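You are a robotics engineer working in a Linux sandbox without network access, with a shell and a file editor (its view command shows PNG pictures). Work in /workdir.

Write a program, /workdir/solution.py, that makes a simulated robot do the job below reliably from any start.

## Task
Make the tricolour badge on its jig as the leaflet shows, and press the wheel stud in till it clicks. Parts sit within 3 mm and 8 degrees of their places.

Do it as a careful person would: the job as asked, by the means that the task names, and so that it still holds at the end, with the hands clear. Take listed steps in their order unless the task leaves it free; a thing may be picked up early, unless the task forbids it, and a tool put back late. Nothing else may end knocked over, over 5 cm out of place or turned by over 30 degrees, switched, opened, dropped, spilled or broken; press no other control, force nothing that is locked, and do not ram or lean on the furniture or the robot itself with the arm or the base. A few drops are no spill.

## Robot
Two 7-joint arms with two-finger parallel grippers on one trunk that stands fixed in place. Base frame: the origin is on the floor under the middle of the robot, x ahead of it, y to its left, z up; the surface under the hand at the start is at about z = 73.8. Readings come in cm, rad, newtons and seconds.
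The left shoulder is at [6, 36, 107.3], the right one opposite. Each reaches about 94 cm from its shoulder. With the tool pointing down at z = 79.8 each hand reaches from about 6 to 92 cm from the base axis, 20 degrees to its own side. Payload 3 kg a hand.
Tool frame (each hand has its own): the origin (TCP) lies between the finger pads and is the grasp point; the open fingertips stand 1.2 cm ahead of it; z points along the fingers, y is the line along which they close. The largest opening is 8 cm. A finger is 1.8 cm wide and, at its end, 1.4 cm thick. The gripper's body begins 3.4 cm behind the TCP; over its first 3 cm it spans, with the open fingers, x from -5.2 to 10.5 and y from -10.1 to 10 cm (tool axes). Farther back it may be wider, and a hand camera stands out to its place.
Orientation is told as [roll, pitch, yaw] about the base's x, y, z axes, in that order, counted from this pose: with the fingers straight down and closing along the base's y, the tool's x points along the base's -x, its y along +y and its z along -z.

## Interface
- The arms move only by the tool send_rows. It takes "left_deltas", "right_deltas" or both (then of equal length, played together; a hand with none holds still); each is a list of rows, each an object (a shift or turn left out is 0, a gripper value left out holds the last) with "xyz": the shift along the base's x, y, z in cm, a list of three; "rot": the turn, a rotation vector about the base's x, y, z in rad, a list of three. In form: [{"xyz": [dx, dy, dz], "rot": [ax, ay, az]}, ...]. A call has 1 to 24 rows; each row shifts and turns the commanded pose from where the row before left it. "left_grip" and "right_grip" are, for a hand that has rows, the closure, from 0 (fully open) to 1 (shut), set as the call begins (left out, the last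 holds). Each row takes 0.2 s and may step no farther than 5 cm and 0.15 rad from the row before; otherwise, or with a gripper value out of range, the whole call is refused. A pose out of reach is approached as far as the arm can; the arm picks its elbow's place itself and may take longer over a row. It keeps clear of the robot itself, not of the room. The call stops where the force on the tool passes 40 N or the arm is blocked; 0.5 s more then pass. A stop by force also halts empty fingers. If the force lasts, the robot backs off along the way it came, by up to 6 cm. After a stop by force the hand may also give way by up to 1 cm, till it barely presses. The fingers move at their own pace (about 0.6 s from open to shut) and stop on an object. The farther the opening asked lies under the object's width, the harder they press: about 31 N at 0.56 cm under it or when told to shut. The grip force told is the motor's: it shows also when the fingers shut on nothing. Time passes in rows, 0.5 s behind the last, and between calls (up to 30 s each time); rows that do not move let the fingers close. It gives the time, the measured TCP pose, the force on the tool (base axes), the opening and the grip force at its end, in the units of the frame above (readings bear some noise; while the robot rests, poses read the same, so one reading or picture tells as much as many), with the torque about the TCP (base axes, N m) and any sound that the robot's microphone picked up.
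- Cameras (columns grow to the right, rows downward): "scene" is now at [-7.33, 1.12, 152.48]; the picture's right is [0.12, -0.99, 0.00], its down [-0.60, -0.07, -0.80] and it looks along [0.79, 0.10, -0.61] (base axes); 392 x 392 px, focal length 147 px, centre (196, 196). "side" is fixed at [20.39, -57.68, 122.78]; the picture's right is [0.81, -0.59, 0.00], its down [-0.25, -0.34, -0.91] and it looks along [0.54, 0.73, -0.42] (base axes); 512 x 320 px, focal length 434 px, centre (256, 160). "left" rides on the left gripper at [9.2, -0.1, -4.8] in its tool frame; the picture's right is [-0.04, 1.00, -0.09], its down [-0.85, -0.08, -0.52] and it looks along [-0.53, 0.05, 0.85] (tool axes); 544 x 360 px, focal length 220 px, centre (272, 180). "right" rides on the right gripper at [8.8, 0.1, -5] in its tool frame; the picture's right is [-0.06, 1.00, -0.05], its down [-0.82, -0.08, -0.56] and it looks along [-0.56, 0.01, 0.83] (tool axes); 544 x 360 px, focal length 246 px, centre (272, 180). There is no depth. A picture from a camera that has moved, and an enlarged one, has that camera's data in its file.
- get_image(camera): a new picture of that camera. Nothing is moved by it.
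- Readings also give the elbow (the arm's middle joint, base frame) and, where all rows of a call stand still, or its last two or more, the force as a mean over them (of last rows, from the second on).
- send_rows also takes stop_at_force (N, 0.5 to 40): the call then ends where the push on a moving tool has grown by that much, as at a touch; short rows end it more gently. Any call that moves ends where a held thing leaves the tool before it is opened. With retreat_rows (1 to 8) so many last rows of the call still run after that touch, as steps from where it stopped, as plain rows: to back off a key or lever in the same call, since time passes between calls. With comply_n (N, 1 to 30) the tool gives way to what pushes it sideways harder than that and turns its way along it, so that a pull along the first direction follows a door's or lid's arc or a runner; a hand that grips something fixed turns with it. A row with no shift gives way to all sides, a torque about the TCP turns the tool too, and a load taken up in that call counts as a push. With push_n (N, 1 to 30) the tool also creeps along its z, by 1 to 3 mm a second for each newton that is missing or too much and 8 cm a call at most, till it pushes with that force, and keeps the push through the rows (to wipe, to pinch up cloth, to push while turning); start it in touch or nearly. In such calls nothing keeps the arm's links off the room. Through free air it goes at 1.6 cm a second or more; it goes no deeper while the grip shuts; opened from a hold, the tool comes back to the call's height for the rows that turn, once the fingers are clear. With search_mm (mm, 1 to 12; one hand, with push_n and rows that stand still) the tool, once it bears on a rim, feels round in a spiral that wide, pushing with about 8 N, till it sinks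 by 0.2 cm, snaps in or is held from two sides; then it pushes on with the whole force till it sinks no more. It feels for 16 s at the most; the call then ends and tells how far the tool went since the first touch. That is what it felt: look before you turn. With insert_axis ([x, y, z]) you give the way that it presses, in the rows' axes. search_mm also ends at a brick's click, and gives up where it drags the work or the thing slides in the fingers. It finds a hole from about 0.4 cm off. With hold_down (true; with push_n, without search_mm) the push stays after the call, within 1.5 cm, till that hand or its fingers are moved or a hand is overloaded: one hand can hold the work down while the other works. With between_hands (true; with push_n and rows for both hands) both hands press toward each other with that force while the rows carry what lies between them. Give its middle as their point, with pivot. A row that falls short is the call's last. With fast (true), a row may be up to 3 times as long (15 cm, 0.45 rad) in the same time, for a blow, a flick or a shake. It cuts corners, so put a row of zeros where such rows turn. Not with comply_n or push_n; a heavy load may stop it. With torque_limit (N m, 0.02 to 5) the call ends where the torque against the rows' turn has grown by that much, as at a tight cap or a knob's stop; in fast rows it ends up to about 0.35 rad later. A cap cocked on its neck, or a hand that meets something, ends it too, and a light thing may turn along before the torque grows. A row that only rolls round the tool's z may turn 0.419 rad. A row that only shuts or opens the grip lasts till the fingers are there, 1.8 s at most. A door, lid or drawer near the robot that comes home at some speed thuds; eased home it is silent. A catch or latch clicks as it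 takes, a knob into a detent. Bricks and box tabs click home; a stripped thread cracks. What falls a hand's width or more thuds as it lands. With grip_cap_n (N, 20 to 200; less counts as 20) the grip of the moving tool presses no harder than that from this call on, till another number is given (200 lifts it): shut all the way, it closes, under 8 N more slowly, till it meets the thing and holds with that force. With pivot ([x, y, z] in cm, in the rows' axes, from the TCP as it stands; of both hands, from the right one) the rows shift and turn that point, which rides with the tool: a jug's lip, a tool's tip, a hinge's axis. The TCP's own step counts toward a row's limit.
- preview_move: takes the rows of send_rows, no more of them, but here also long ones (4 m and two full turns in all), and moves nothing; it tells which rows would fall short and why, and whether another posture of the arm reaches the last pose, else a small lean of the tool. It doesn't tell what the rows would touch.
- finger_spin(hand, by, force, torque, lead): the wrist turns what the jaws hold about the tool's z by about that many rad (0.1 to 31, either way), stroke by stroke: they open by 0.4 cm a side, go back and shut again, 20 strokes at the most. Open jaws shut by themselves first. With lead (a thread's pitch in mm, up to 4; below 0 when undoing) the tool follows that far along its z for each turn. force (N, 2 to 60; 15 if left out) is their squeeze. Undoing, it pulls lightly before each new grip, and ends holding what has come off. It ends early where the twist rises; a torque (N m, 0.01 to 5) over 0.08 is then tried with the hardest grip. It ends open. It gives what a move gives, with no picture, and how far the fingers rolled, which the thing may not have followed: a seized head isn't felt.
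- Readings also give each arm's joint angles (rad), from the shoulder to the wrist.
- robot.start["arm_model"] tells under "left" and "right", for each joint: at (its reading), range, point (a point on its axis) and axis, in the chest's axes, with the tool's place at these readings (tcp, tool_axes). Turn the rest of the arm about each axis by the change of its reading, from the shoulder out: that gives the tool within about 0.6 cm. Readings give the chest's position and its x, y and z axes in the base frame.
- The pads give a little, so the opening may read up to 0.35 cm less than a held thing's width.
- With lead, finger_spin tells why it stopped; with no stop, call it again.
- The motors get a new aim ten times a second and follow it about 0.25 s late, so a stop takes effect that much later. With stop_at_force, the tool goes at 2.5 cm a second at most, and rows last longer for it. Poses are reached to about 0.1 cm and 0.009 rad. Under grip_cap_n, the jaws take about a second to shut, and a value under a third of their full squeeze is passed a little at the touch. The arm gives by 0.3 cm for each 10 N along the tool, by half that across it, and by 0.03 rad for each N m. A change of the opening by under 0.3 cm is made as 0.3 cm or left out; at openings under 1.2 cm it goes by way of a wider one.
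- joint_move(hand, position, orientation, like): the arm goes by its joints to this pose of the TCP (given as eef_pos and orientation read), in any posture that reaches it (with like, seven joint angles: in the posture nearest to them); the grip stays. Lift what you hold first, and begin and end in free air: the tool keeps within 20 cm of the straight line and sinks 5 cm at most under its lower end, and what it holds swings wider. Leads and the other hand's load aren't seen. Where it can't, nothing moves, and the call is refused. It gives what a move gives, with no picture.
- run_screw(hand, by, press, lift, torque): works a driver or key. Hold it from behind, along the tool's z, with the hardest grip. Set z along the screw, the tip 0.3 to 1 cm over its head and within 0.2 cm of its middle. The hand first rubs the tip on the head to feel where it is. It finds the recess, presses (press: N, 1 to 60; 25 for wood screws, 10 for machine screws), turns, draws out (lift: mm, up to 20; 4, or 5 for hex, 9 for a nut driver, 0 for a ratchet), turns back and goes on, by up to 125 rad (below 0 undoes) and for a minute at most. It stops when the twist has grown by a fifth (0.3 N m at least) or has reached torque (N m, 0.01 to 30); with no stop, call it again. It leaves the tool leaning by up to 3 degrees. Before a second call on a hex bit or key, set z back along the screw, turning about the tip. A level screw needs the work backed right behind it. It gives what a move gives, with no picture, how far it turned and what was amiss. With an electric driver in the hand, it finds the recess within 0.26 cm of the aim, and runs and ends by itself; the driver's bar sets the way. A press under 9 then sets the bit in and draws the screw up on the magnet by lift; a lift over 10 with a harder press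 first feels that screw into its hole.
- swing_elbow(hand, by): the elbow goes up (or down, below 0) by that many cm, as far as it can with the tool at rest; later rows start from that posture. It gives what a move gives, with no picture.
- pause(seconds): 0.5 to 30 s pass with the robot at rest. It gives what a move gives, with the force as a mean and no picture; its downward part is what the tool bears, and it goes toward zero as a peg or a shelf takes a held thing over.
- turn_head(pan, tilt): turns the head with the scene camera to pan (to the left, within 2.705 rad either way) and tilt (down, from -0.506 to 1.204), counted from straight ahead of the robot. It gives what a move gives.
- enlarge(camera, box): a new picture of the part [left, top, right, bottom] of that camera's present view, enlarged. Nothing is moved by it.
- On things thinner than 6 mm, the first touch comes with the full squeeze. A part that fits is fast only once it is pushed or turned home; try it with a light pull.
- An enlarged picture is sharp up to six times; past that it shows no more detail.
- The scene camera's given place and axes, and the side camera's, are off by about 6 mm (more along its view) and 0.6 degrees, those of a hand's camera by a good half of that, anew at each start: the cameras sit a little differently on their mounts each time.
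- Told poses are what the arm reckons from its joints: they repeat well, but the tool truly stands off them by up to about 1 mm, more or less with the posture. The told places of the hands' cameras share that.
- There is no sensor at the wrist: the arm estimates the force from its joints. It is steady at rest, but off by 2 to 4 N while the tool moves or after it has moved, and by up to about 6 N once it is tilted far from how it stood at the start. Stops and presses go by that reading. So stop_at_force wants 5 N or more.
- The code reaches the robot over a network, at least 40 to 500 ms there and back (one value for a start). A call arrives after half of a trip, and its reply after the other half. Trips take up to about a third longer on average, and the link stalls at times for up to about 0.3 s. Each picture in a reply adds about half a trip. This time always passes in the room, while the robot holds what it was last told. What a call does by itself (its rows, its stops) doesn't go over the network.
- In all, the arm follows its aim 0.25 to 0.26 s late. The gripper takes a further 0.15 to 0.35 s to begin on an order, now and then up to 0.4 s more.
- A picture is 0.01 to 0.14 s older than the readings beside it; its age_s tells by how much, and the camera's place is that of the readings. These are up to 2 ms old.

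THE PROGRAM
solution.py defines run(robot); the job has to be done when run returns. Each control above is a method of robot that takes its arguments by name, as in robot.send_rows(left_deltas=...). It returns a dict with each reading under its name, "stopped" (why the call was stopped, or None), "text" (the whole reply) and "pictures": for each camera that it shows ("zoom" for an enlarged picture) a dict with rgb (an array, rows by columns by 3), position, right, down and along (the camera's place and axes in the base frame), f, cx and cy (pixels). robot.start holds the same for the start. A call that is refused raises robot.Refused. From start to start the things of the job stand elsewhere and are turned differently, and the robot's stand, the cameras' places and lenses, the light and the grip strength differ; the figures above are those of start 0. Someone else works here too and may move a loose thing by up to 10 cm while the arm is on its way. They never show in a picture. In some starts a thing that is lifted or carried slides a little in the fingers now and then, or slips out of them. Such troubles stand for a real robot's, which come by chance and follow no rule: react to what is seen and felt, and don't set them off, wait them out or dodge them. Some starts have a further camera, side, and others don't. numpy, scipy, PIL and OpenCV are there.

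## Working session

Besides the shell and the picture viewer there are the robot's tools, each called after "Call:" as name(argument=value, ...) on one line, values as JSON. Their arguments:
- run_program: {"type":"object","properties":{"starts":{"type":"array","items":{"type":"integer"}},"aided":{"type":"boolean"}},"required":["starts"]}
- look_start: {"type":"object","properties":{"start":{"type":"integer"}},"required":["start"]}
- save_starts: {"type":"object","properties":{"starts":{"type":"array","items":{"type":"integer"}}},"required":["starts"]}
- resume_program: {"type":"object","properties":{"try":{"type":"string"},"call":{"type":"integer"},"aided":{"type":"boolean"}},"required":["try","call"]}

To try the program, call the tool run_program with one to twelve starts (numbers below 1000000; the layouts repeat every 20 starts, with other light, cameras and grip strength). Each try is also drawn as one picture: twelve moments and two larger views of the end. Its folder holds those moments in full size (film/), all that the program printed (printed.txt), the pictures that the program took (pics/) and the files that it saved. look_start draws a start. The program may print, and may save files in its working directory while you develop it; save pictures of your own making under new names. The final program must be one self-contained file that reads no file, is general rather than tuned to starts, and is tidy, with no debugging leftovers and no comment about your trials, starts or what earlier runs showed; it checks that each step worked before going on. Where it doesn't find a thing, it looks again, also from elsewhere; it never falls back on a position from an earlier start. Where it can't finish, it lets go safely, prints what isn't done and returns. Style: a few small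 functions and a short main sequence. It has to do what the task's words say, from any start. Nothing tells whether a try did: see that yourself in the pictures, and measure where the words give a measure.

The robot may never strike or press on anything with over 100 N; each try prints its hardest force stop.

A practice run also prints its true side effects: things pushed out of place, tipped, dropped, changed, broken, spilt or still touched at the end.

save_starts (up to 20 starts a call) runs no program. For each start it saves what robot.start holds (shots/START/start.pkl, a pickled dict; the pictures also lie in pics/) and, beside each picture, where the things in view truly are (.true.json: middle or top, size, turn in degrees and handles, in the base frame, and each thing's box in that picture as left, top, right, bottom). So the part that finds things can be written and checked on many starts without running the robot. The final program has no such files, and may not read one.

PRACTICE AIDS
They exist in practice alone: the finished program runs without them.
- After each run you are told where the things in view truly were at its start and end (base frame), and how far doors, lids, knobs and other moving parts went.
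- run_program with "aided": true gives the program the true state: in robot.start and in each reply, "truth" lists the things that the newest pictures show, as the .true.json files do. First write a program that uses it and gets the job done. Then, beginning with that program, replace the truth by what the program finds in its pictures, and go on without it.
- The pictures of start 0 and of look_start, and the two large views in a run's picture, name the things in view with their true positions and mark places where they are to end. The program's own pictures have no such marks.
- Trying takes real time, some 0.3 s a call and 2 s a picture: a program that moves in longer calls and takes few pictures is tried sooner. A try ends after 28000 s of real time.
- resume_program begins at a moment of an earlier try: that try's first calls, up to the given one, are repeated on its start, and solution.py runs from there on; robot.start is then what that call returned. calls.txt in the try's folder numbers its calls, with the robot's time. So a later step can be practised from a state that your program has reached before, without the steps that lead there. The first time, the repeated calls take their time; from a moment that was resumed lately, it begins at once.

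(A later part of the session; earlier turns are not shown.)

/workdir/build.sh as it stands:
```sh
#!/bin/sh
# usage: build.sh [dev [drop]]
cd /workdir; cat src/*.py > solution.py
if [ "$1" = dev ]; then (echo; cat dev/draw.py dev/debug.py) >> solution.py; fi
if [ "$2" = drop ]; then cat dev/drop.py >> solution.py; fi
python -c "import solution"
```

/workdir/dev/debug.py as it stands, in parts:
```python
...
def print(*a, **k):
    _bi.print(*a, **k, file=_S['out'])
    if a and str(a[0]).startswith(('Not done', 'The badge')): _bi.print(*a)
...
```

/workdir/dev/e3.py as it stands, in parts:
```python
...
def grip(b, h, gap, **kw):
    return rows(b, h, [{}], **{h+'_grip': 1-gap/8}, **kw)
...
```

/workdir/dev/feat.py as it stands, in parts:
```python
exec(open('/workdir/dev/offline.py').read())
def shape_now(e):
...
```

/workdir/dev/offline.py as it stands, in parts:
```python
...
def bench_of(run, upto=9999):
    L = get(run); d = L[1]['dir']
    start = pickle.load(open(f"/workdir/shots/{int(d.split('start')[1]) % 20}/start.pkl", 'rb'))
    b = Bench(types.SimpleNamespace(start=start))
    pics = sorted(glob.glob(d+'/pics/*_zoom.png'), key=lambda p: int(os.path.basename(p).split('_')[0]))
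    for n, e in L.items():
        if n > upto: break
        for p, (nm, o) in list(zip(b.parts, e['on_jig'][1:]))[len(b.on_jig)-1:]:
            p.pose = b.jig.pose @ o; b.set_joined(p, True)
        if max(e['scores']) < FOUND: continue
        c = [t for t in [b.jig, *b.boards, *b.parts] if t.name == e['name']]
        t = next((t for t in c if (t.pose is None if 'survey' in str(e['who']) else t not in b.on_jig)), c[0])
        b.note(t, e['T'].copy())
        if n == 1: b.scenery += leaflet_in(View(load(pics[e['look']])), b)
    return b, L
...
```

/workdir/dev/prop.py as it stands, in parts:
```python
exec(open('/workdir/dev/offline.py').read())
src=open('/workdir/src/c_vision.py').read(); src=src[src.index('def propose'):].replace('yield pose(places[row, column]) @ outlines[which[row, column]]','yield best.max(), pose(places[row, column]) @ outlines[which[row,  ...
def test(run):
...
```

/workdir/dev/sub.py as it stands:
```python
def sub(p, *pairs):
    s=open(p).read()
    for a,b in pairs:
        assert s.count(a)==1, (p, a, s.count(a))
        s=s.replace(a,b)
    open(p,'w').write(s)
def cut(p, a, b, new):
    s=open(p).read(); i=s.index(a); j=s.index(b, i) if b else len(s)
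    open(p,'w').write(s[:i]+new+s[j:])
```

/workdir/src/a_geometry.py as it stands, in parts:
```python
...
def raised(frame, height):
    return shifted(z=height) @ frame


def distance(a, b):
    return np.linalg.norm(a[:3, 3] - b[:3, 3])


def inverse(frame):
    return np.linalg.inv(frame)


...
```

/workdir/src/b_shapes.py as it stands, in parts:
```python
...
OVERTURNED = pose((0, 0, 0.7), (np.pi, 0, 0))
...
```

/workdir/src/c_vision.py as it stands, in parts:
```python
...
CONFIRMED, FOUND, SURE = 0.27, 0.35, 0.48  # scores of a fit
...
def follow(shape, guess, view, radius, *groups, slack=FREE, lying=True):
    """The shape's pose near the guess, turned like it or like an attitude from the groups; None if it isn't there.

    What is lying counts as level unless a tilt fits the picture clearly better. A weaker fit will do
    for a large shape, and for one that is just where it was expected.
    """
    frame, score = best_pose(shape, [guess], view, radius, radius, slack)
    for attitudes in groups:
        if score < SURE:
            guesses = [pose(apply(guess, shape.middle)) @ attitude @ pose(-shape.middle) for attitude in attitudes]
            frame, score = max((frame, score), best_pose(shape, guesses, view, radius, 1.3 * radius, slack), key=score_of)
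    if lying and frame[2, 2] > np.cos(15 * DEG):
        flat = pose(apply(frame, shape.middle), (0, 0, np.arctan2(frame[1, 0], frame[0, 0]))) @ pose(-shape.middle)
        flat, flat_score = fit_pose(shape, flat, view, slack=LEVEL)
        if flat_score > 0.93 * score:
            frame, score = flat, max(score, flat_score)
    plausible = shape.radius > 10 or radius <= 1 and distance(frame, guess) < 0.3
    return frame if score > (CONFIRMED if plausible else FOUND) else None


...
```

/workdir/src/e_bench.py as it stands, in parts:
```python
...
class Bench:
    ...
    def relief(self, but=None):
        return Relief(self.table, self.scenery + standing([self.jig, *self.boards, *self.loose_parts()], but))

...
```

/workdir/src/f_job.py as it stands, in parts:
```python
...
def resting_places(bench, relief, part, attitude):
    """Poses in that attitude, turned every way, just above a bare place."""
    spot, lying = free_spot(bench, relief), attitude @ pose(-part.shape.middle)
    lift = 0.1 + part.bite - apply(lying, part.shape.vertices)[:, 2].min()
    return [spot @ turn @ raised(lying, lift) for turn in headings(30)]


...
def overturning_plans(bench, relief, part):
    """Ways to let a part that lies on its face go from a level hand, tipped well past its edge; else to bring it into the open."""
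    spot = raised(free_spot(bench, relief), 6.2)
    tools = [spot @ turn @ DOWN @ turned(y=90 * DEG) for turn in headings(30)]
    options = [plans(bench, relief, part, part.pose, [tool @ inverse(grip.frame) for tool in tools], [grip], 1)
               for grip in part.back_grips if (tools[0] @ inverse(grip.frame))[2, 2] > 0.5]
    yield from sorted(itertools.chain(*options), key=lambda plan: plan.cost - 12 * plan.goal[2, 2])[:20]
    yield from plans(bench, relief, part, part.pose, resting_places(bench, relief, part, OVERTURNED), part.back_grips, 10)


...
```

```bash
cd /workdir && cat > /tmp/e.py <<'EOF'
exec(open('dev/sub.py').read())
sub('src/c_vision.py',
("""A weaker fit will do
    for a large shape, and for one that is just where it was expected.""", """A weaker fit will do
    for a shape that is just where it was expected."""),
("""    plausible = shape.radius > 10 or radius <= 1 and distance(frame, guess) < 0.3
    return frame if score > (CONFIRMED if plausible else FOUND) else None""",
"""    leeway = 0.6 if shape.radius > 10 else 0.3 if radius <= 1 else 0.0
    return frame if score > (CONFIRMED if distance(frame, guess) < leeway else FOUND) else None"""))
sub('dev/offline.py', ("len(b.on_jig)-1", "len(b.joined)"), ("t not in b.on_jig", "t not in b.joined"))
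EOF
python /tmp/e.py; cat > /tmp/g.py <<'EOF'
exec(open('/workdir/dev/offline.py').read())
b,L=bench_of('020_start25',20); r=b.relief()
for p in (b.parts[0], b.parts[4], b.parts[7], b.parts[8]):
    for k in (0,3):
        p.pose=raised(resting_places(b,r,p,OVERTURNED)[k],-.1); t=time.time(); q=next(overturning_plans(b,r,p)); print(p.name, round(q.cost,2), q.goal[2,2].round(2), q.arm.name, round(time.time()-t,1))
EOF
./build.sh; cat dev/replay.py; python /tmp/g.py
```

```text
import os; os.environ['OPENBLAS_NUM_THREADS']='1'
import sys, pickle, glob
sys.path.insert(0, '/workdir/dev')
from io_ import load
from ortho import mont
for _f in sorted(glob.glob('/workdir/src/*.py')): exec(open(_f).read())
exec(open('/workdir/dev/draw.py').read())
np.set_printoptions(suppress=True, linewidth=200, precision=2)
JIG = Thing("jig", jig_shape(), "walnut", headings(3)); PARTS = {p.name: p for l in badge_layers(JIG) for p in l}
def get(run):
    d = glob.glob(f'/workdir/runs/{run}*')[0]
    log = {e['n']: e for e in pickle.load(open(d+'/log.pkl', 'rb'))}
    pics = sorted(glob.glob(d+'/pics/*_zoom.png'))
    pics.sort(key=lambda p: int(os.path.basename(p).split('_')[0]))
    calls = [int(l.split()[0]) for l in open(d+'/calls.txt') if 'enlarge' in l]
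    for e in log.values(): e['dir'] = d; e['file'] = pics[e['look']-1] if 'look' in e else pics[calls.index(e['call'])]
    return log
def shape_of(e, name=None):
    name = name or e['name']
    if name == 'jig':
        J = e['on_jig'][1:]
        return Shape(jig_shape().solids + [apply(o, s) for n, o in J for s in PARTS[n].shape.solids if not PARTS[n].pleated], covers=[apply(o, s) for n, o in J for s in PARTS[n].shape.solids if PARTS[n].pleated])
    return {'tail board': tail_board_shape, 'rosette board': rosette_board_shape}[name]() if 'board' in name else PARTS[name].shape
def view_of(e):
    pic = load(e['file'])
    v = View(pic, inverse(camera_pose(pic)) @ e['cam'], [(fingers_shape(e['gap']), e['tool'])] + [(shape_of(e, n), f) for n, f in e['extra'] if n != '?'])
    assert distance(camera_pose(pic), e['cam']) < 2.5
    return v
back 0.1 -1.0 left 0.1
back 0.1 -1.0 right 0.1
fan 0.24 -1.0 right 0.1
fan 0.24 -1.0 left 0.1
large rosette 0.3 -1.0 right 0.2
large rosette 0.3 -1.0 right 0.2
small rosette 0.3 -1.0 right 0.2
small rosette 0.3 -1.0 right 0.2
```

```bash
cd /workdir && cat > /tmp/e.py <<'EOF'
exec(open('dev/sub.py').read())
sub('src/f_job.py', ("inverse(grip.frame))[2, 2] > 0.5]", "inverse(grip.frame))[2, 2] > 0.3]"))
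EOF
python /tmp/e.py; python /tmp/g.py; ./build.sh dev drop
```

```text
back 2.35 0.45 left 0.1
back 2.06 0.45 right 0.1
fan 2.33 0.34 right 0.1
fan 2.62 0.34 left 0.1
large rosette 4.55 0.45 right 0.3
large rosette 4.55 0.45 right 0.3
small rosette 4.55 0.45 right 0.3
small rosette 4.55 0.45 right 0.3
```

Call:
run_program(starts=[23,25,21,24])

```text
start 23: the program ran to its end; ended at 2127 s after 919 calls; force stops 0; side effects: none; picture: runs/021_start23/film.png
truly, at the start (base frame, cm): badge back middle [75.9, 8.9, 75.8], turned 59.0 degrees; badge tail middle [62.9, 13.7, 76.0], turned -99.0 degrees; badge tail middle [63.2, 19.0, 76.0], turned -88.0 degrees; badge tail middle [63.2, 9.2, 76.0], turned -91.0 degrees; pleated fan middle [57.4, -20.5, 76.2], turned -94.0 degrees; pleated fan middle [64.2, -21.0, 76.2], turned -94.0 degrees; pleated fan middle [70.9, -21.5, 76.2], turned -94.0 degrees; large rosette middle [55.1, -33.9, 75.6], turned 35.0 degrees; small rosette middle [69.6, -33.4, 75.6], turned -92.0 degrees; wheel stud middle [75.9, -33.2, 74.9], turned -154.0 degrees; rosette board middle [64.0, -25.8, 75.9], turned -94.0 degrees; tail board middle [67.6, 14.0, 75.0], turned -91.0 degrees; badge jig middle [66.0, -6.6, 76.2], turned -93.0 degrees
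truly, at the end (base frame, cm): badge back middle [70.6, -6.8, 77.9], turned -93.0 degrees; badge tail middle [63.8, -3.5, 78.0], turned -106.0 degrees; badge tail middle [63.1, -6.5, 78.0], turned -92.0 degrees; badge tail middle [63.6, -9.6, 78.0], turned -78.0 degrees; pleated fan middle [70.0, -8.8, 78.6], turned 148.0 degrees; pleated fan middle [70.1, -4.7, 78.6], turned 27.0 degrees; pleated fan middle [73.6, -6.8, 78.6], turned -91.0 degrees; large rosette middle [71.2, -6.8, 79.0], turned 35.0 degrees; small rosette middle [71.2, -6.8, 79.7], turned -93.0 degrees; wheel stud middle [78.9, -19.7, 74.9], turned 154.0 degrees; rosette board middle [63.9, -26.0, 75.9], turned -94.0 degrees; white t-shirt middle [68.5, -61.0, 77.9], its own corners (two of the hem, then the upper outer ends) [[68.7, -54.8, 74.6], [68.9, -61.2, 74.6], [58.9, -64.6, 74.6], [76.4, -56.4, 74.6]], the middle of its top edge [67.8, -70.1, 74.8], 19% lying open
Not done: the wheel stud isn't in its place.

start 25: the program ran to its end; ended at 1182 s after 605 calls; force stops 0; side effects: none; picture: runs/021_start25/film.png
truly, at the start (base frame, cm): badge back middle [71.9, 15.3, 74.7], turned -101.0 degrees; badge tail middle [57.6, 25.4, 75.0], turned -92.0 degrees; badge tail middle [58.6, 15.8, 75.0], turned -87.0 degrees; badge tail middle [58.5, 20.7, 75.0], turned -86.0 degrees; pleated fan middle [52.2, -11.5, 75.2], turned -110.0 degrees; pleated fan middle [59.0, -11.5, 75.2], turned -120.0 degrees; pleated fan middle [65.8, -11.5, 75.2], turned -113.0 degrees; large rosette middle [52.8, -24.7, 74.7], turned 97.0 degrees; small rosette middle [62.2, -27.4, 73.8], turned -177.0 degrees; wheel stud middle [68.4, -23.2, 75.1], turned 127.0 degrees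; rosette board middle [59.2, -16.3, 74.9], turned -90.0 degrees; tail board middle [62.6, 20.9, 73.9], turned -87.0 degrees; badge jig middle [62.2, 2.9, 75.2], turned -89.0 degrees; white t-shirt middle [65.2, -53.3, 76.9], its own corners (two of the hem, then the upper outer ends) [[65.3, -47.1, 73.6], [65.6, -53.4, 73.6], [55.7, -57.1, 73.6], [73.1, -48.5, 73.6]], the middle of its top edge [64.7, -62.3, 73.8], 19% lying open; laundry tray middle [64.6, -53.2, 75.8], turned -91.0 degrees; badge leaflet middle [89.4, 5.4, 86.3], turned -89.0 degrees
truly, at the end (base frame, cm): badge back middle [66.7, 2.9, 76.9], turned -88.0 degrees; badge tail middle [59.7, 5.8, 76.9], turned -104.0 degrees; badge tail middle [59.2, 2.7, 76.9], turned -89.0 degrees; badge tail middle [59.9, -0.3, 76.9], turned -76.0 degrees; pleated fan middle [69.7, 3.0, 77.6], turned -87.0 degrees; pleated fan middle [66.2, 0.8, 77.6], turned 150.0 degrees; pleated fan middle [66.0, 4.9, 77.6], turned 32.0 degrees; large rosette middle [67.3, 2.9, 78.0], turned 106.0 degrees; small rosette middle [67.3, 2.9, 78.7], turned -179.0 degrees; wheel stud middle [67.3, 2.9, 78.5], turned 167.0 degrees; white t-shirt middle [65.2, -53.3, 76.9], its own corners (two of the hem, then the upper outer ends) [[65.3, -47.1, 73.6], [65.6, -53.4, 73.6], [55.7, -57.1, 73.6], [73.1, -48.5, 73.6]], the middle of its top edge [64.7, -62.3, 73.8], 19% lying open; laundry tray middle [64.6, -53.2, 75.8], turned -91.0 degrees; tail board middle [62.6, 20.9, 73.9], turned -87.0 degrees; rosette board middle [58.9, -16.2, 74.9], turned -89.0 degrees; flag middle [70.0, 55.9, 74.9], its own corners [[67.1, 48.3, 73.5], [64.2, 58.0, 73.1], [64.8, 64.6, 73.1], [79.6, 52.4, 73.2]], 36% lying open
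The badge is made and its stud has clicked in.

start 21: the program ran to its end; ended at 1292 s after 668 calls; force stops 0; side effects: none; picture: runs/021_start21/film.png
truly, at the start (base frame, cm): badge back middle [75.0, 15.2, 76.5], turned -134.0 degrees; badge tail middle [59.7, 17.3, 76.6], turned -98.0 degrees; badge tail middle [61.0, 22.5, 76.6], turned -93.0 degrees; badge tail middle [60.8, 27.1, 76.6], turned 75.0 degrees; pleated fan middle [58.0, -11.2, 76.8], turned -96.0 degrees; pleated fan middle [64.8, -11.8, 76.8], turned -96.0 degrees; pleated fan middle [71.5, -12.5, 76.8], turned -96.0 degrees; large rosette middle [53.5, -23.9, 76.1], turned -59.0 degrees; small rosette middle [65.4, -21.6, 76.6], turned 120.0 degrees; wheel stud middle [70.0, -28.0, 75.4], turned 159.0 degrees; rosette board middle [64.4, -16.6, 76.5], turned -96.0 degrees; tail board middle [65.1, 21.4, 75.5], turned -97.0 degrees; badge jig middle [64.0, 3.0, 76.8], turned -103.0 degrees; white t-shirt middle [66.6, -54.8, 78.5], its own corners (two of the hem, then the upper outer ends) [[67.0, -48.6, 75.2], [67.0, -54.9, 75.2], [56.9, -58.0, 75.1], [74.7, -50.5, 75.1]], the middle of its top edge [65.6, -63.8, 75.4], 19% lying open; laundry tray middle [66.0, -54.6, 77.4], turned -94.0 degrees
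truly, at the end (base frame, cm): badge back middle [68.5, 2.0, 78.4], turned -104.0 degrees; badge tail middle [62.6, 6.7, 78.5], turned -118.0 degrees; badge tail middle [61.2, 3.9, 78.5], turned -104.0 degrees; badge tail middle [61.1, 0.8, 78.5], turned -91.0 degrees; pleated fan middle [71.5, 1.3, 79.2], turned -103.0 degrees; pleated fan middle [68.6, 4.2, 79.2], turned 15.0 degrees; pleated fan middle [67.5, 0.1, 79.2], turned 134.0 degrees; large rosette middle [69.2, 1.9, 79.6], turned -54.0 degrees; small rosette middle [69.2, 1.9, 80.3], turned 164.0 degrees; wheel stud middle [69.2, 1.9, 80.1], turned -144.0 degrees; white t-shirt middle [66.6, -54.8, 78.5], its own corners (two of the hem, then the upper outer ends) [[67.0, -48.6, 75.2], [67.0, -54.9, 75.2], [56.9, -58.0, 75.1], [74.7, -50.5, 75.1]], the middle of its top edge [65.6, -63.8, 75.4], 19% lying open; laundry tray middle [66.0, -54.6, 77.4], turned -94.0 degrees; tail board middle [65.1, 21.4, 75.5], turned -97.0 degrees; rosette board middle [64.4, -16.6, 76.5], turned -96.0 degrees
The badge is made and its stud has clicked in.

start 24: the program ran to its end; ended at 1158 s after 692 calls; force stops 1, the hardest at 76 N; side effects: none; picture: runs/021_start24/film.png
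truly, at the start (base frame, cm): badge back middle [75.9, 34.5, 76.5], turned 42.0 degrees; badge tail middle [61.9, 25.2, 76.8], turned -83.0 degrees; badge tail middle [64.3, 35.1, 76.8], turned -105.0 degrees; badge tail middle [63.0, 29.6, 76.8], turned -109.0 degrees; pleated fan middle [62.4, -8.4, 77.0], turned -74.0 degrees; pleated fan middle [68.9, -6.5, 77.0], turned -74.0 degrees; pleated fan middle [75.5, -4.7, 77.0], turned -74.0 degrees; large rosette middle [58.9, -20.2, 75.5], turned 84.0 degrees; small rosette middle [70.1, -17.7, 76.4], turned -23.0 degrees; wheel stud middle [80.3, -19.6, 76.0], turned 162.0 degrees; tail board middle [67.3, 29.3, 75.7], turned -100.0 degrees; rosette board middle [70.4, -11.1, 76.7], turned -74.0 degrees; badge jig middle [67.3, 8.7, 77.0], turned -83.0 degrees; flag middle [73.1, 62.9, 76.7], its own corners [[70.8, 55.1, 75.3], [67.1, 64.6, 74.9], [67.2, 71.1, 74.9], [82.9, 60.1, 75.0]], 36% lying open
truly, at the end (base frame, cm): badge back middle [71.8, 9.2, 78.7], turned -83.0 degrees; badge tail middle [64.6, 11.3, 78.7], turned -97.0 degrees; badge tail middle [64.3, 8.3, 78.7], turned -82.0 degrees; badge tail middle [65.4, 5.3, 78.7], turned -69.0 degrees; pleated fan middle [71.1, 11.2, 79.4], turned 37.0 degrees; pleated fan middle [74.8, 9.7, 79.4], turned -82.0 degrees; pleated fan middle [71.9, 5.9, 78.9], turned 171.0 degrees; large rosette middle [58.8, -20.2, 75.5], turned 84.0 degrees; small rosette middle [70.1, -17.7, 76.4], turned -23.0 degrees; wheel stud middle [80.3, -19.6, 76.0], turned 165.0 degrees; tail board middle [50.0, 30.0, 75.7], turned -119.0 degrees; white t-shirt middle [76.7, -46.3, 78.7], its own corners (two of the hem, then the upper outer ends) [[76.3, -40.1, 75.4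], [77.1, -46.4, 75.4], [67.6, -50.8, 75.3], [84.2, -41.0, 75.3]], the middle of its top edge [76.9, -55.4, 75.6], 19% lying open
Not done: the fan isn't in its place.
```

```bash
cd /workdir && python dev/brief.py 021 'NONE|NOTSEAT|!! [^D]|i\(.*i\(|real|Error|stop|PRESS|DRAG|OVERT' | cut -c1-260
```

```text
== 021_start21
[103] green tail left c0.79 #33:0.76 [108]stop i(-.00,.10,.14|6,0|j.55) S(.03,.07|0,-0|j.49) OK
[147] white tail right c2.36 #47:0.75 i(.03,.05,.27|5,-0|j.51) S(.01,.24|16,2|j.55) NOTSEATED
[250] fan right c0.28 #92:0.65 !! DRILL jm #93:0.46 #94:0.65 #95NONE(fan 0.23) #96:0.49
[365] fan right c2.92 #125:0.64 [380]stop i(.04,.01,.56|0,-0|j.43) [387]stop i(.17,.01,.56|0,-0|j.39) [394]stop i(-.06,.02,.53|1,-0|j.42) [401]stop i(.06,.22,.57|2,0|j.44) [408]stop i(.05,-.15,.53|0,-0|j.44) i(.23,-.06,.54|0,-0|j.43) i(-.24,.07,.51|0,0|j.45) !
[438] fan right c0.37 #158:0.61 [453]stop #163:0.44 i(.02,.08,.56|1,-0|j.47) [460]stop #167:0.43 i(-.06,.07,.58|4,-0|j.48) #171:0.42 i(-.02,-.04,.08|0,-0|j.54) S(.13,.07|0,2|j.46) OK S(.12,-.08|0,0|j.5) OK S(.05,.06|0,-0|j.5) OK
[532] small rosette right c0.33 #200:0.68 !! DRILL #201:0.36 #202NONE(small rosette 0.21) #203:0.61
[552] OVERTURN small rosette c0
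[554] small rosette right c2.49 #204:0.62 #205NONE(small rosette 0.2) #206:0.52 jm
[573] small rosette left c0.31 #207:0.64 #211:0.42 i(-.01,-.00,-.05|1,-1|j.34h.47) #219NONE(jig 0.31) #221:0.44 S(.08,.06|0,-0|j.34h.53) OK
[628] wheel stud right c4.21 #229:0.66 #231NONE(small rosette 0.31) #235:0.44 S(.09,.20|1,-1|j.43h.4) OK [664]F [-5.7, -3.8, 14.5]['heard: snap'] PRESS True
real 1603 cpu 346
== 021_start23
[58] back right c1.56 #21:0.44 [63]stop i(.04,.02,.11|0,-0|j.71) S(.05,-.04|0,-0|j.63) OK
[239] fan right c0.24 #85:0.61 !! DRILL #86:0.49 #87NONE(fan 0.17) #88:0.56
[282] fan right c0.24 #100:0.59 !! it isn't where it was #101:0.49 #102:0.66 #103:0.51
[297] fan right c2.47 #104:0.6 !! DRILL #105:0.48 #106:0.54 #107NONE(fan 0.12) #108NONE(fan 0.2) #109NONE(fan 0.16) #110NONE(fan 0.14) #111NONE(fan 0.21) #112NONE(fan 0.14) jm #113NONE(fan 0.13) #114NONE(fan 0.22) #115NONE(fan 0.15) #116NONE(fan 0.26) #117NONE
[353] fan right c3.26 #125:0.63 [368]stop i(.09,.12,.64|0,1|j.46) [375]stop i(.10,.12,.63|0,-0|j.49) [382]stop i(-.02,-.02,.65|1,-0|j.46) [389]stop i(-.06,.13,.66|0,-0|j.49) [395]stop i(.14,-.00,.64|1,-0|j.47) [402]stop i(.17,.20,.64|0,-0|j.48) [409]stop i(-.1
[467] fan right c2.49 #173:0.62 [481]stop [488]stop [494]stop #186:0.44 [501]stop [508]stop #194:0.44 [515]stop #198:0.42 i(.14,.34,.59|2,0|j.42) [521]stop #202:0.43 !! it doesn't go in #204:0.52 jm #205:0.54
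[568] large rosette right c0.30 #225:0.67 !! DRILL #226:0.43 #227:0.56 #228NONE(large rosette 0.22) #229:0.62
[614] small rosette right c0.30 #241:0.66 !! DRILL #242:0.45 #243:0.59 #244NONE(small rosette 0.26) #245:0.56
[681] wheel stud right c3.64 #265NONE(wheel stud 0.14) !! it isn't where it was #266:0.44 #267:0.5
[694] wheel stud left c5.12 #268NONE(wheel stud 0.35) !! it isn't where it was #269:0.44 #270:0.48
[911] wheel stud right c10.10 #319NONE(wheel stud 0.13) !! it isn't where it was
real 2527 cpu 922
repeats [2, 15, 3]
== 021_start24
[76] green tail left c0.16 #29:0.61 !! DRILL #30:0.52 #31NONE(green tail 0.19) #32:0.71
[96] green tail left c4.31 #33:0.74 !! it isn't where it was #34:0.53 #35:0.71
[157] DRAG white tail c0 #51:0.48 #52:0.71
[169] white tail left c1.85 #53:0.7 [174]stop !! the fingers met something #54:0.5 #55NONE(tail board 0.21) #56:0.67 #57NONE(white tail 0.2) #58:0.67
[187] DRAG white tail c0 #59:0.58 jm pv
[219] DRAG white tail c0 !! no hand can get at it #66:0.49 #67:0.61 #68:0.63
[228] DRAG white tail c0 [232]stop #69:0.66 jm
[241] white tail right c3.01 #70:0.75 #72NONE(jig 0.0) #73NONE(jig 0.0) !! the jig isn't where it was jm #74:0.5 #75:0.82
[266] white tail right c1.57 #76:0.73 [271]stop [274]the held thing left the tool; the commanded pose i !! the held thing left the tool; the comman #77:0.5 #78:0.71
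[286] white tail right c1.91 #79:0.75 [291]stop [294]the held thing left the tool; the commanded pose i !! the held thing left the tool; the comman jm #80:0.48 #81:0.74 S(.05,.15|1,1|j.47) OK
[311] orange tail left c3.62 #86:0.58 !! it isn't where it was #87:0.47 #88:0.62 #89:0.51
[325] DRAG orange tail c0 pv [331]stop #90:0.67 pv pv pv pv pv pv
[348] orange tail left c1.63 #91:0.68 [353]the force on the tool passed its limit at 76 N (th [356]the held thing left the tool; the commanded pose i !! DRILL #92:0.47 #93NONE(orange tail 0.34) #94:0.69
[492] fan right c1.81 #143:0.64 !! DRILL jm #144:0.4 #145:0.44 #146:0.6 #147NONE(fan 0.22) !! it isn't where it was put #148:0.42 #149:0.55 #150NONE(fan 0.24) !! it isn't where it was put #151:0.41 #152:0.53 #153NONE(fan 0.24) !! it isn't where it was put #154
real 1127 cpu 295
repeats [2]
== 021_start25
[94] DRAG green tail c0 [98]stop #33:0.7 jm
[132] white tail left c0.01 #45:0.71 !! it isn't where it was #46:0.58 #47:0.61 #48:0.75
[368] fan left c0.71 #121:0.55 i(-.02,.05,.03|0,-0|j.56) S(.04,-.04|0,-1|j.54) OK S(.08,.04|10,-5|j.53) NOTSEATED
[474] small rosette right c0.31 #170:0.57 !! DRILL #171:0.54 #172NONE(small rosette 0.23) #173:0.5
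[536] wheel stud right c3.75 #192:0.71 !! DRILL jm #193:0.55 #194:0.54 #195NONE(wheel stud 0.2) #196:0.57
[562] wheel stud right c3.04 #197:0.51 #199NONE(small rosette 0.23) #203:0.39 #206:0.41 S(.10,.15|0,-1|j.43h.28) OK [601]F [-5.1, 4.0, 15.9]['heard: snap'] PRESS True
real 1274 cpu 264
```

```bash
cd /workdir && grep -n -A28 '#262' runs/021_start23/log.txt | cut -c1-220; cat dev/mont.py; python dev/mont.py /tmp/m.png 3 0.55 0 runs/021_start23/o26{4,5,7,8}.jpg runs/021_start23/o27{1,4}.jpg
```

```text
744:  #262 move_part/pick wheel stud: [0.63] [ 76.67 -32.84  75.19] tilt 69.8 yaw 22.7 d [-0.44  0.05  0.22]
745-     [667] t=1301.8 right 8 rows {'stop_at_force': 8} -> [ 77.42 -32.57  76.18] F [0.2, 0.4, 1.5] gap 3.43  
746-     feel error [ 0.12 -0.04 -0.04  0.16  0.28  0.09]
747-     [668] t=1303.4 right 1 rows {'grip_cap_n': 20, 'right_grip': 1.0} -> [ 77.4  -32.52  76.14] F [0.8, 0.2, 1.6] gap 2.28  
748-     [671] t=1309.3 right 2 rows {'right_grip': 0.5900000000000001} -> [71.54 -9.2  89.57] F [2.6, -1.2, 1.8] gap 3.26  
749-wheel stud: DRILL
750-     [672] t=1311.5 right 1 rows {'grip_cap_n': 20, 'right_grip': 1.0} -> [71.61 -9.24 89.56] F [2.2, -0.6, 1.0] gap 0.0  
751-     [673] t=1312.5 right 1 rows {'grip_cap_n': 20, 'right_grip': 0.925} -> [71.61 -9.24 89.56] F [2.2, -0.7, 1.1] gap 0.61  
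752-  #263 look_afresh/find jig: [0.45 0.39] [71.39 -6.88 77.78] tilt 1.0 yaw -2.0 d [-0.06 -0.05  0.16]
753-  #264 look_afresh/find wheel stud: [0.14 0.23 0.5 ] [73.12 -9.55 84.86] tilt 46.5v yaw -11.5 d [ 1.3  -0.78 -3.58]
754-PLAN [681] wheel stud right cost 3.64 grip [-0.67  0.    1.07] w 2.4 c 3.20 pick [71.89 -9.43 84.61 -0.15 -1.54  3.05] place [71.6  -7.43 81.93  0.71  0.37  2.04] real 1652
755-     [684] t=1352.0 right 1 rows {'grip_cap_n': 20, 'right_grip': 0.575} -> [71.95 -9.49 89.77] F [1.1, -1.5, 0.3] gap 3.4  
756-  #265 move_part/pick wheel stud: [0.13 0.14] NONE [72.54 -8.82 85.29] tilt 69.4 yaw 177.0 d [-0.59  0.73  0.43]
757-wheel stud: it isn't where it was
758-  #266 look_afresh/find jig: [0.44 0.39] [71.35 -6.86 77.77] tilt 1.1 yaw -2.0 d [-0.04  0.01 -0.01]
759-  #267 look_afresh/find wheel stud: [0.48 0.21 0.5 ] [75.79 -9.89 82.55] tilt 48.5v yaw 13.6 d [ 2.67 -0.34 -2.31]
760-PLAN none wheel stud
761-PLAN [694] wheel stud left cost 5.12 grip [-0.6  0.   0.4] w 2.4 c 5.10 pick [75.1  -9.83 82.73 -0.07 -0.72 -0.09] place [44.89  0.   76.01  0.   -0.   -0.  ] real 1699
762-     [696] t=1394.2 left 1 rows {'grip_cap_n': 20, 'left_grip': 0.575} -> [75.11 -9.88 87.62] F [1.3, 2.8, -0.2] gap 3.54  
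763-  #268 move_part/pick wheel stud: [0.23 0.35] NONE [ 76.66 -10.89  83.06] tilt 9.7 yaw 0.0 d [ 0.87 -1.    0.51]
764-wheel stud: it isn't where it was
765-  #269 look_afresh/find jig: [0.44 0.39] [71.37 -6.88 77.78] tilt 1.1 yaw -2.0 d [ 0.02 -0.02  0.01]
766-  #270 look_afresh/find wheel stud: [0.47 0.3  0.48] [ 76.8  -10.03  81.93] tilt 51.6v yaw -11.4 d [ 1.01 -0.14 -0.62]
767-PLAN none wheel stud
768-PLAN [705] wheel stud right cost 5.46 grip [-0.6  0.   0.4] w 2.4 c 5.10 pick [76.12 -9.96 82.15 -0.06 -0.67  3.05] place [45.09  0.65 76.01 -0.   -0.    2.62] real 1743
769-     [708] t=1436.1 right 1 rows {'grip_cap_n': 20, 'right_grip': 0.575} -> [ 76.25 -10.11  87.1 ] F [0.8, -0.5, 0.6] gap 3.4  
770-  #271 move_part/pick wheel stud: [0.18 0.18] NONE [75.5  -8.9  80.96] tilt 51.6v yaw -7.8 d [-1.3   1.13 -0.97]
771-wheel stud: it isn't where it was
772-  #272 look_afresh/find jig: [0.45 0.39] [71.36 -6.86 77.77] tilt 1.1 yaw -2.0 d [-0.01  0.02 -0.  ]
import sys
from PIL import Image
# usage: mont.py out cols scale rot files...
out, cols, sc, rot = sys.argv[1], int(sys.argv[2]), float(sys.argv[3]), int(sys.argv[4])
ims = [Image.open(f).convert('RGB') for f in sys.argv[5:]]
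ims = [i.rotate(rot).resize((int(i.width*sc), int(i.height*sc)), Image.LANCZOS) for i in ims]
w = max(i.width for i in ims); h = max(i.height for i in ims)
M = Image.new('RGB', (w*cols, h*((len(ims)+cols-1)//cols)))
for k, i in enumerate(ims): M.paste(i, (k % cols*w, k//cols*h))
M.save(out)
```

View /tmp/m.png

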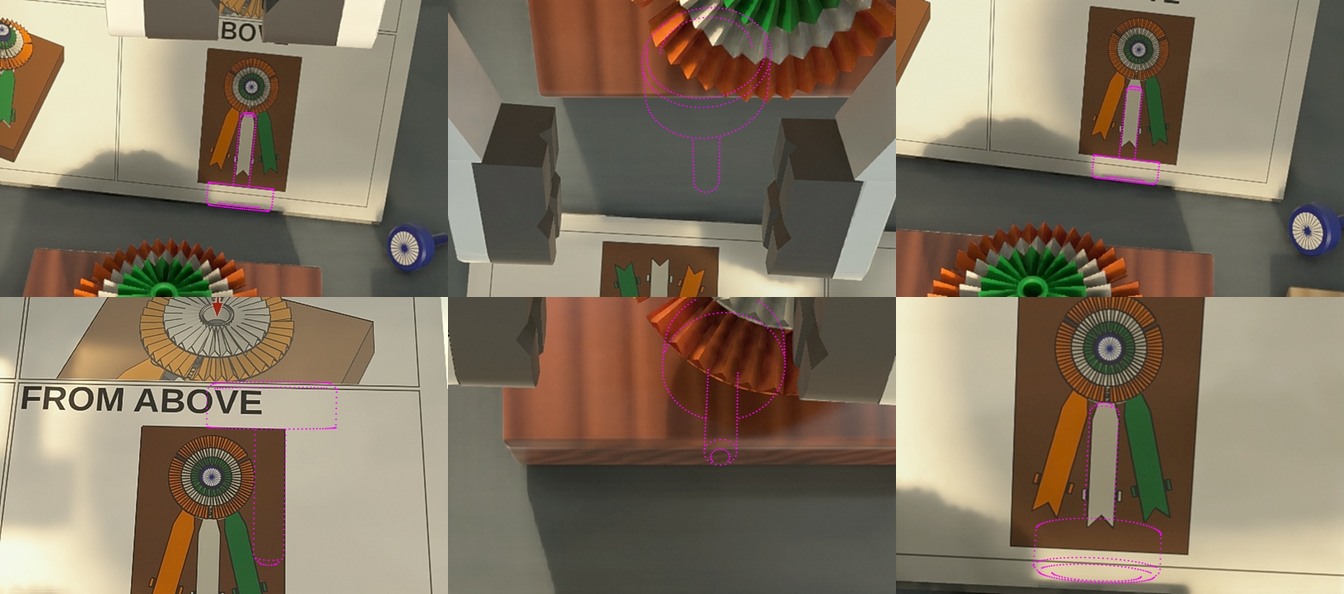

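```bash
cd /workdir && awk '/PLAN \[157\]/,/PLAN \[266\]/' runs/021_start24/log.txt | cut -c1-200 | grep -v 'feel error' | head -70; awk '/PLAN \[325\]/,/#094/' runs/021_start24/log.txt | cut -c1-200;  python dev/mont.py /tmp/m.png 3 0.55 0 runs/021_start24/o0{50,52,53,58,68,69,89,90,91}.jpg
```

```text
PLAN [157] DRAG white tail cost 0
     [160] t=224.6 left 1 rows {'grip_cap_n': 20, 'left_grip': 1.0} -> [64.17 26.93 83.28] F [-0.9, -0.2, -0.7] gap 0.0  
     [161] t=227.8 left 13 rows {'stop_at_force': 8} -> [64.17 26.96 78.19] F [-1.4, 2.5, -0.6] gap 0.0  
     [162] t=230.0 left 8 rows {'push_n': 5} -> [64.2  26.88 78.12] F [-2.2, 1.5, 5.3] gap 0.0  
     [163] t=235.2 left 23 rows {'push_n': 5, 'stop_at_force': 14} -> [53.26 26.93 77.86] F [3.0, 2.4, 4.8] gap 0.0  
  #051 move_part/find white tail: [0.48] [57.28 25.14 74.89] tilt 6.8 yaw -5.8 d [-0.91 -1.66 -0.9 ]
     wrong hue
  #052 move_part/find white tail: [0.12 0.71] [59.53 25.29 75.93] tilt 16.6 yaw -26.4 d [ 9.36 -4.81 -0.77]
PLAN [169] white tail left cost 1.85 grip [-6.8   0.    1.05] w 2.0 c 1.10 pick [53.56 28.59 76.87 -0.26  0.12 -0.46] place [62.4   7.96 80.34 -0.02  0.1   0.14] real 206
     [171] t=243.6 left 1 rows {'grip_cap_n': 20, 'left_grip': 0.625} -> [53.53 28.54 81.8 ] F [1.4, 1.4, 0.6] gap 3.0  
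  #053 move_part/pick white tail: [0.7] [59.43 25.26 76.01] tilt 17.4 yaw -26.2 d [-0.1  -0.03  0.07]
     [174] t=247.2 left 8 rows {'stop_at_force': 8} -> [53.61 28.85 77.74] F [0.1, 0.8, 1.3] gap 3.01 STOP stopped in row 8 (left hand): the force on the tool changed by as much as was asked; the comm
white tail: the fingers met something
     [175] t=248.2 left 1 rows {'grip_cap_n': 20, 'left_grip': 0.5487500000000001} -> [53.6  28.79 77.81] F [0.0, 0.1, 3.8] gap 3.58  
  #054 look_afresh/find jig: [0.5] [72.41  9.27 78.25] tilt 0.1 yaw 7.7 d [-0.   -0.04 -0.03]
  #055 look_afresh/find tail board: [0.09 0.21] NONE [63.49 29.03 75.04] tilt 0.0 yaw 63.1 d [-3.84 -0.14  0.19]
  #056 look_afresh/find tail board: [0.67] [59.33 27.38 74.69] tilt 0.1 yaw -27.0 d [ 0.08 -0.12 -0.17]
  #057 look_afresh/find white tail: [0.05 0.2  0.1 ] NONE [49.97 34.92 79.45] tilt 2.7 yaw 60.3 d [-0.65  8.91  3.45]
  #058 look_afresh/find white tail: [0.67] [60.02 25.44 75.61] tilt 15.1 yaw -27.3 d [ 1.19  0.04 -1.09]
PLAN none white tail
PLAN none white tail
PLAN [187] DRAG white tail cost 0
     [190] t=275.7 left 1 rows {'grip_cap_n': 20, 'left_grip': 1.0} -> [55.16 27.33 82.9 ] F [1.3, 1.2, 1.0] gap 0.0  
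     [191] t=278.9 left 13 rows {'stop_at_force': 8} -> [55.35 27.4  77.81] F [1.2, 1.4, 0.4] gap 0.0  
     [192] t=281.2 left 8 rows {'push_n': 5} -> [55.35 27.37 77.62] F [0.1, 1.6, 5.2] gap 0.0  
     [193] t=286.2 left 22 rows {'push_n': 5, 'stop_at_force': 14} -> [44.94 30.17 77.5 ] F [5.9, -1.5, 6.3] gap 0.03  
  #059 move_part/find white tail: [0.58] [50.47 27.98 74.81] tilt 3.8 yaw -30.2 d [ 1.13 -0.23 -0.97]
     joint_move 293.6 [-0.037, -0.515, -0.052, 2.576, -0.033, 1.08, -0.065] None
     preview right hand would fall short: row 2, 3, 4 (row 2: the arm would meet the other arm; short by 6.1 cm and 0.209 rad; another posture of the arm reaches the last pose)
PLAN [201] white tail left cost 1.37 grip [-5.7   0.    1.05] w 2.0 c 0.00 pick [45.24 30.82 76.1  -0.01 -0.07 -0.53] place [63.48  8.07 80.19 -0.02  0.1   0.14] real 253
     [203] t=297.2 left 1 rows {'grip_cap_n': 20, 'left_grip': 0.625} -> [45.23 30.85 81.11] F [2.2, 0.0, -0.4] gap 3.0  
  #060 move_part/pick white tail: [0.67] [49.7  27.99 75.71] tilt 0.0 yaw -29.1 d [-0.53  0.05  0.3 ]
     [206] t=300.3 left 8 rows {'stop_at_force': 8} -> [44.77 30.75 77.86] F [0.5, -0.6, 2.1] gap 3.0 STOP stopped in row 7 (left hand): the force on the tool changed by as much as was asked; the comm
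white tail: the fingers met something
     [207] t=301.6 left 1 rows {'grip_cap_n': 20, 'left_grip': 0.55} -> [44.75 30.74 77.88] F [0.3, -0.5, 1.3] gap 3.59  
  #061 look_afresh/find jig: [0.51] [72.43  9.32 78.25] tilt 0.1 yaw 7.7 d [0.02 0.05 0.  ]
  #062 look_afresh/find tail board: [0.15 0.21] NONE [54.21 31.17 74.86] tilt 0.0 yaw 61.3 d [-5.13  3.79  0.01]
  #063 look_afresh/find tail board: [0.67] [49.89 29.77 74.68] tilt 0.0 yaw -28.7 d [-0.11  0.02 -0.18]
  #064 look_afresh/find white tail: [0.03 0.18 0.13] NONE [42.4  37.32 75.4 ] tilt 3.6 yaw 67.9 d [ 2.12  6.65 -0.31]
  #065 look_afresh/find white tail: [0.53] [51.28 27.87 74.41] tilt 4.2 yaw -30.0 d [ 2.45 -0.27 -2.29]
PLAN none white tail
PLAN none white tail
PLAN [219] DRAG white tail cost 0
white tail: no hand can get at it
  #066 look_afresh/find jig: [0.49] [72.4   9.27 78.31] tilt 0.1 yaw 7.7 d [-0.03 -0.05  0.06]
  #067 look_afresh/find tail board: [0.61] [50.04 29.8  74.7 ] tilt 0.1 yaw -28.8 d [ 0.15  0.04 -0.15]
  #068 look_afresh/find white tail: [0.63] [50.48 27.91 74.8 ] tilt 4.9 yaw -30.5 d [-0.22 -0.03 -0.61]
PLAN none white tail
PLAN none white tail
PLAN [228] DRAG white tail cost 0
     [231] t=358.8 left 1 rows {'grip_cap_n': 20, 'left_grip': 1.0} -> [45.83 30.02 82.11] F [1.2, 0.4, -0.2] gap 0.0  
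     [232] t=362.4 left 13 rows {'stop_at_force': 8} -> [45.85 29.91 77.22] F [2.9, 0.4, 3.4] gap 0.0 STOP stopped in row 13 (left hand): the force on the tool changed by as much as was asked; the com
     [233] t=364.7 left 8 rows {'push_n': 5} -> [45.85 29.92 77.21] F [2.6, 0.8, 6.5] gap 0.0  
     [234] t=368.5 left 22 rows {'push_n': 5, 'stop_at_force': 14} -> [38.49 31.88 77.2 ] F [2.7, 0.4, 0.7] gap 0.0  
  #069 move_part/find white tail: [0.66] [44.46 29.91 74.72] tilt 3.7 yaw -27.2 d [ 1.68  0.18 -1.13]
     joint_move 381.0 [-0.035, -0.513, -0.056, 2.576, -0.031, 1.082, -0.068] None
PLAN [241] white tail right cost 3.01 grip [-7.9   0.    1.05] w 2.0 c 2.20 pick [37.13 33.5  75.95 -0.05 -0.03  2.67] place [61.31  7.78 80.49 -0.02  0.1   3.28] real 340
     [243] t=388.7 right 1 rows {'grip_cap_n': 20, 'right_grip': 0.625} -> [37.02 33.4  80.99] F [-2.4, -1.2, 2.1] gap 3.01  
  #070 move_part/pick white tail: [0.75] [43.75 29.89 75.79] tilt 0.0 yaw -26.9 d [-0.43  0.06  0.46]
     [246] t=392.2 right 8 rows {'stop_at_force': 8} -> [36.66 33.5  76.82] F [0.7, -3.0, -0.1] gap 3.01  
     [247] t=393.9 right 1 rows {'grip_cap_n': 20, 'right_grip': 1.0} -> [36.69 33.52 76.83] F [0.3, -2.5, -0.6] gap 1.91  
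  #071 insert/check_hold white tail: [0.76] [46.29 27.88 81.21] tilt 3.0 yaw -23.3 d [ 0.04  0.03 -0.41]
  #072 check_hold/check_jig jig: [0. 0.] NONE [73.49  9.99 77.74] tilt 0.1 yaw 7.7 d [ 1.09  0.71 -0.58]
  #073 check_hold/check_jig jig: [0. 0.] NONE [73.49  9.99 77.74] tilt 0.1 yaw 7.7 d [ 1.09  0.71 -0.58]
white tail: the jig isn't where it was
     [252] t=399.6 right 1 rows {'grip_cap_n': 20, 'right_grip': 1.0} -> [39.   31.05 82.68] F [0.4, -3.5, 0.6] gap 1.91  
     [254] t=407.3 right 10 rows {'stop_at_force': 8} -> [47.29 -0.06 76.64] F [0.6, -2.7, 0.1] gap 1.91  
     [255] t=409.0 right 1 rows {'grip_cap_n': 20, 'right_grip': 0.68625} -> [47.3  -0.06 76.65] F [0.5, -3.0, 0.2] gap 2.51  
     joint_move 416.9 [-0.033, -0.513, -0.058, 2.578, -0.033, 1.077, -0.066] None
  #074 look_afresh/find jig: [0.5] [72.42  9.3  78.3 ] tilt 0.0 yaw 7.7 d [ 0.02  0.02 -0.02]
PLAN [325] DRAG orange tail cost 0
     preview right hand would fall short: row 2, 3 (row 2: the arm would meet the other arm; short by 2.4 cm and 0.052 rad; another posture of the arm reaches the last pose)
     [330] t=529.6 left 1 rows {'grip_cap_n': 20, 'left_grip': 1.0} -> [42.45 27.79 82.22] F [2.0, -0.2, -0.6] gap 0.0  
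     [331] t=533.2 left 13 rows {'stop_at_force': 8} -> [42.41 27.8  77.25] F [0.4, 0.0, 1.4] gap 0.0 STOP stopped in row 13 (left hand): the force on the tool changed by as much as was asked; the com
     feel error [-0.02  0.06  0.05 -0.23 -0.11 -0.1 ]
     [332] t=535.4 left 8 rows {'push_n': 5} -> [42.41 27.81 77.24] F [0.0, 0.4, 4.2] gap 0.0  
     [333] t=540.4 left 23 rows {'push_n': 5, 'stop_at_force': 14} -> [32.22 27.85 76.7 ] F [2.9, 1.4, -0.7] gap 0.0  
  #090 move_part/find orange tail: [0.13 0.67] [37.39 27.77 74.79] tilt 0.0 yaw 1.4 d [ 0.24 -0.16 -0.11]
     preview right hand would fall short: row 3, 4, 5, 6, 7 (row 3: the arm would meet the other arm; short by 12.8 cm and 0.559 rad; another posture of the arm reaches the last pose)
     preview left hand would fall short: row 1, 2, 3 (row 1: the arm would meet the robot's body; short by 0.4 cm and 0.105 rad; another posture of the arm reaches the last pose)
     preview right hand would fall short: row 3, 4, 5, 6, 7 (row 3: the arm would meet the other arm; short by 13.7 cm and 0.593 rad; another posture of the arm reaches the last pose)
     preview right hand would fall short: row 2, 3, 4, 5, 6 (row 2: the arm would meet the other arm; short by 15.7 cm and 0.0 rad; another posture of the arm reaches the last pose)
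     preview right hand would fall short: row 3, 4, 5, 6, 7 (row 3: the arm would meet the other arm; short by 13.4 cm and 0.576 rad; another posture of the arm reaches the last pose)
     preview left hand would fall short: row 2, 3, 4, 5 (row 2: the arm would meet the robot's body; short by 3.2 cm and 0.82 rad; another posture of the arm reaches the last pose)
PLAN [348] orange tail left cost 1.63 grip [-5.49  0.    1.03] w 2.0 c 0.50 pick [31.9  27.64 75.83 -0.    0.17  0.02] place [63.91 11.41 80.18  0.03  0.28 -0.11] real 484
     [350] t=549.4 left 1 rows {'grip_cap_n': 20, 'left_grip': 0.625} -> [32.39 27.83 76.97] F [1.4, 1.0, 0.6] gap 3.0  
  #091 move_part/pick orange tail: [0.68] [37.37 27.76 74.78] tilt 0.0 yaw 1.4 d [-0.03 -0.   -0.01]
     [353] t=555.2 left 8 rows {'stop_at_force': 8} -> [31.9  27.57 76.2 ] F [1.7, 1.0, 0.7] gap 2.99 STOP stopped in row 8 (left hand): the force on the tool passed its limit at 76 N (the readings ar
     feel error [ 0.02 -0.06  0.38  0.11  0.08 -0.08]
     [354] t=556.6 left 1 rows {'grip_cap_n': 20, 'left_grip': 1.0} -> [31.9  27.56 76.2 ] F [1.6, 0.8, -0.2] gap 1.9  
     [356] t=560.8 left 10 rows {} -> [44.36 21.15 82.73] F [1.1, 3.1, 0.9] gap 0.0 STOP stopped in row 9 (left hand): the held thing left the tool; the commanded pose is now the measured one 
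     [357] t=561.8 left 2 rows {'left_grip': 0.875} -> [48.59 19.   82.78] F [-0.2, 0.1, 1.8] gap 1.0  
orange tail: DRILL
     [358] t=563.1 left 1 rows {'grip_cap_n': 20, 'left_grip': 1.0} -> [48.59 19.03 82.79] F [0.1, 0.7, 1.0] gap 0.0  
     [359] t=564.3 left 1 rows {'grip_cap_n': 20, 'left_grip': 0.925} -> [48.6  19.03 82.79] F [0.1, 0.7, 1.1] gap 0.6  
  #092 look_afresh/find jig: [0.47 0.47] [72.39  9.33 78.3 ] tilt 0.1 yaw 7.6 d [-0.05  0.02  0.01]
  #093 look_afresh/find orange tail: [0.13 0.2  0.34] NONE [44.24 23.41 76.56] tilt 72.1 yaw 152.7 d [-9.74  4.57 -4.52]
  #094 look_afresh/find orange tail: [0.69] [46.32 22.7  74.73] tilt 0.0 yaw -1.8 d [ 0.86  0.2  -1.95]
```

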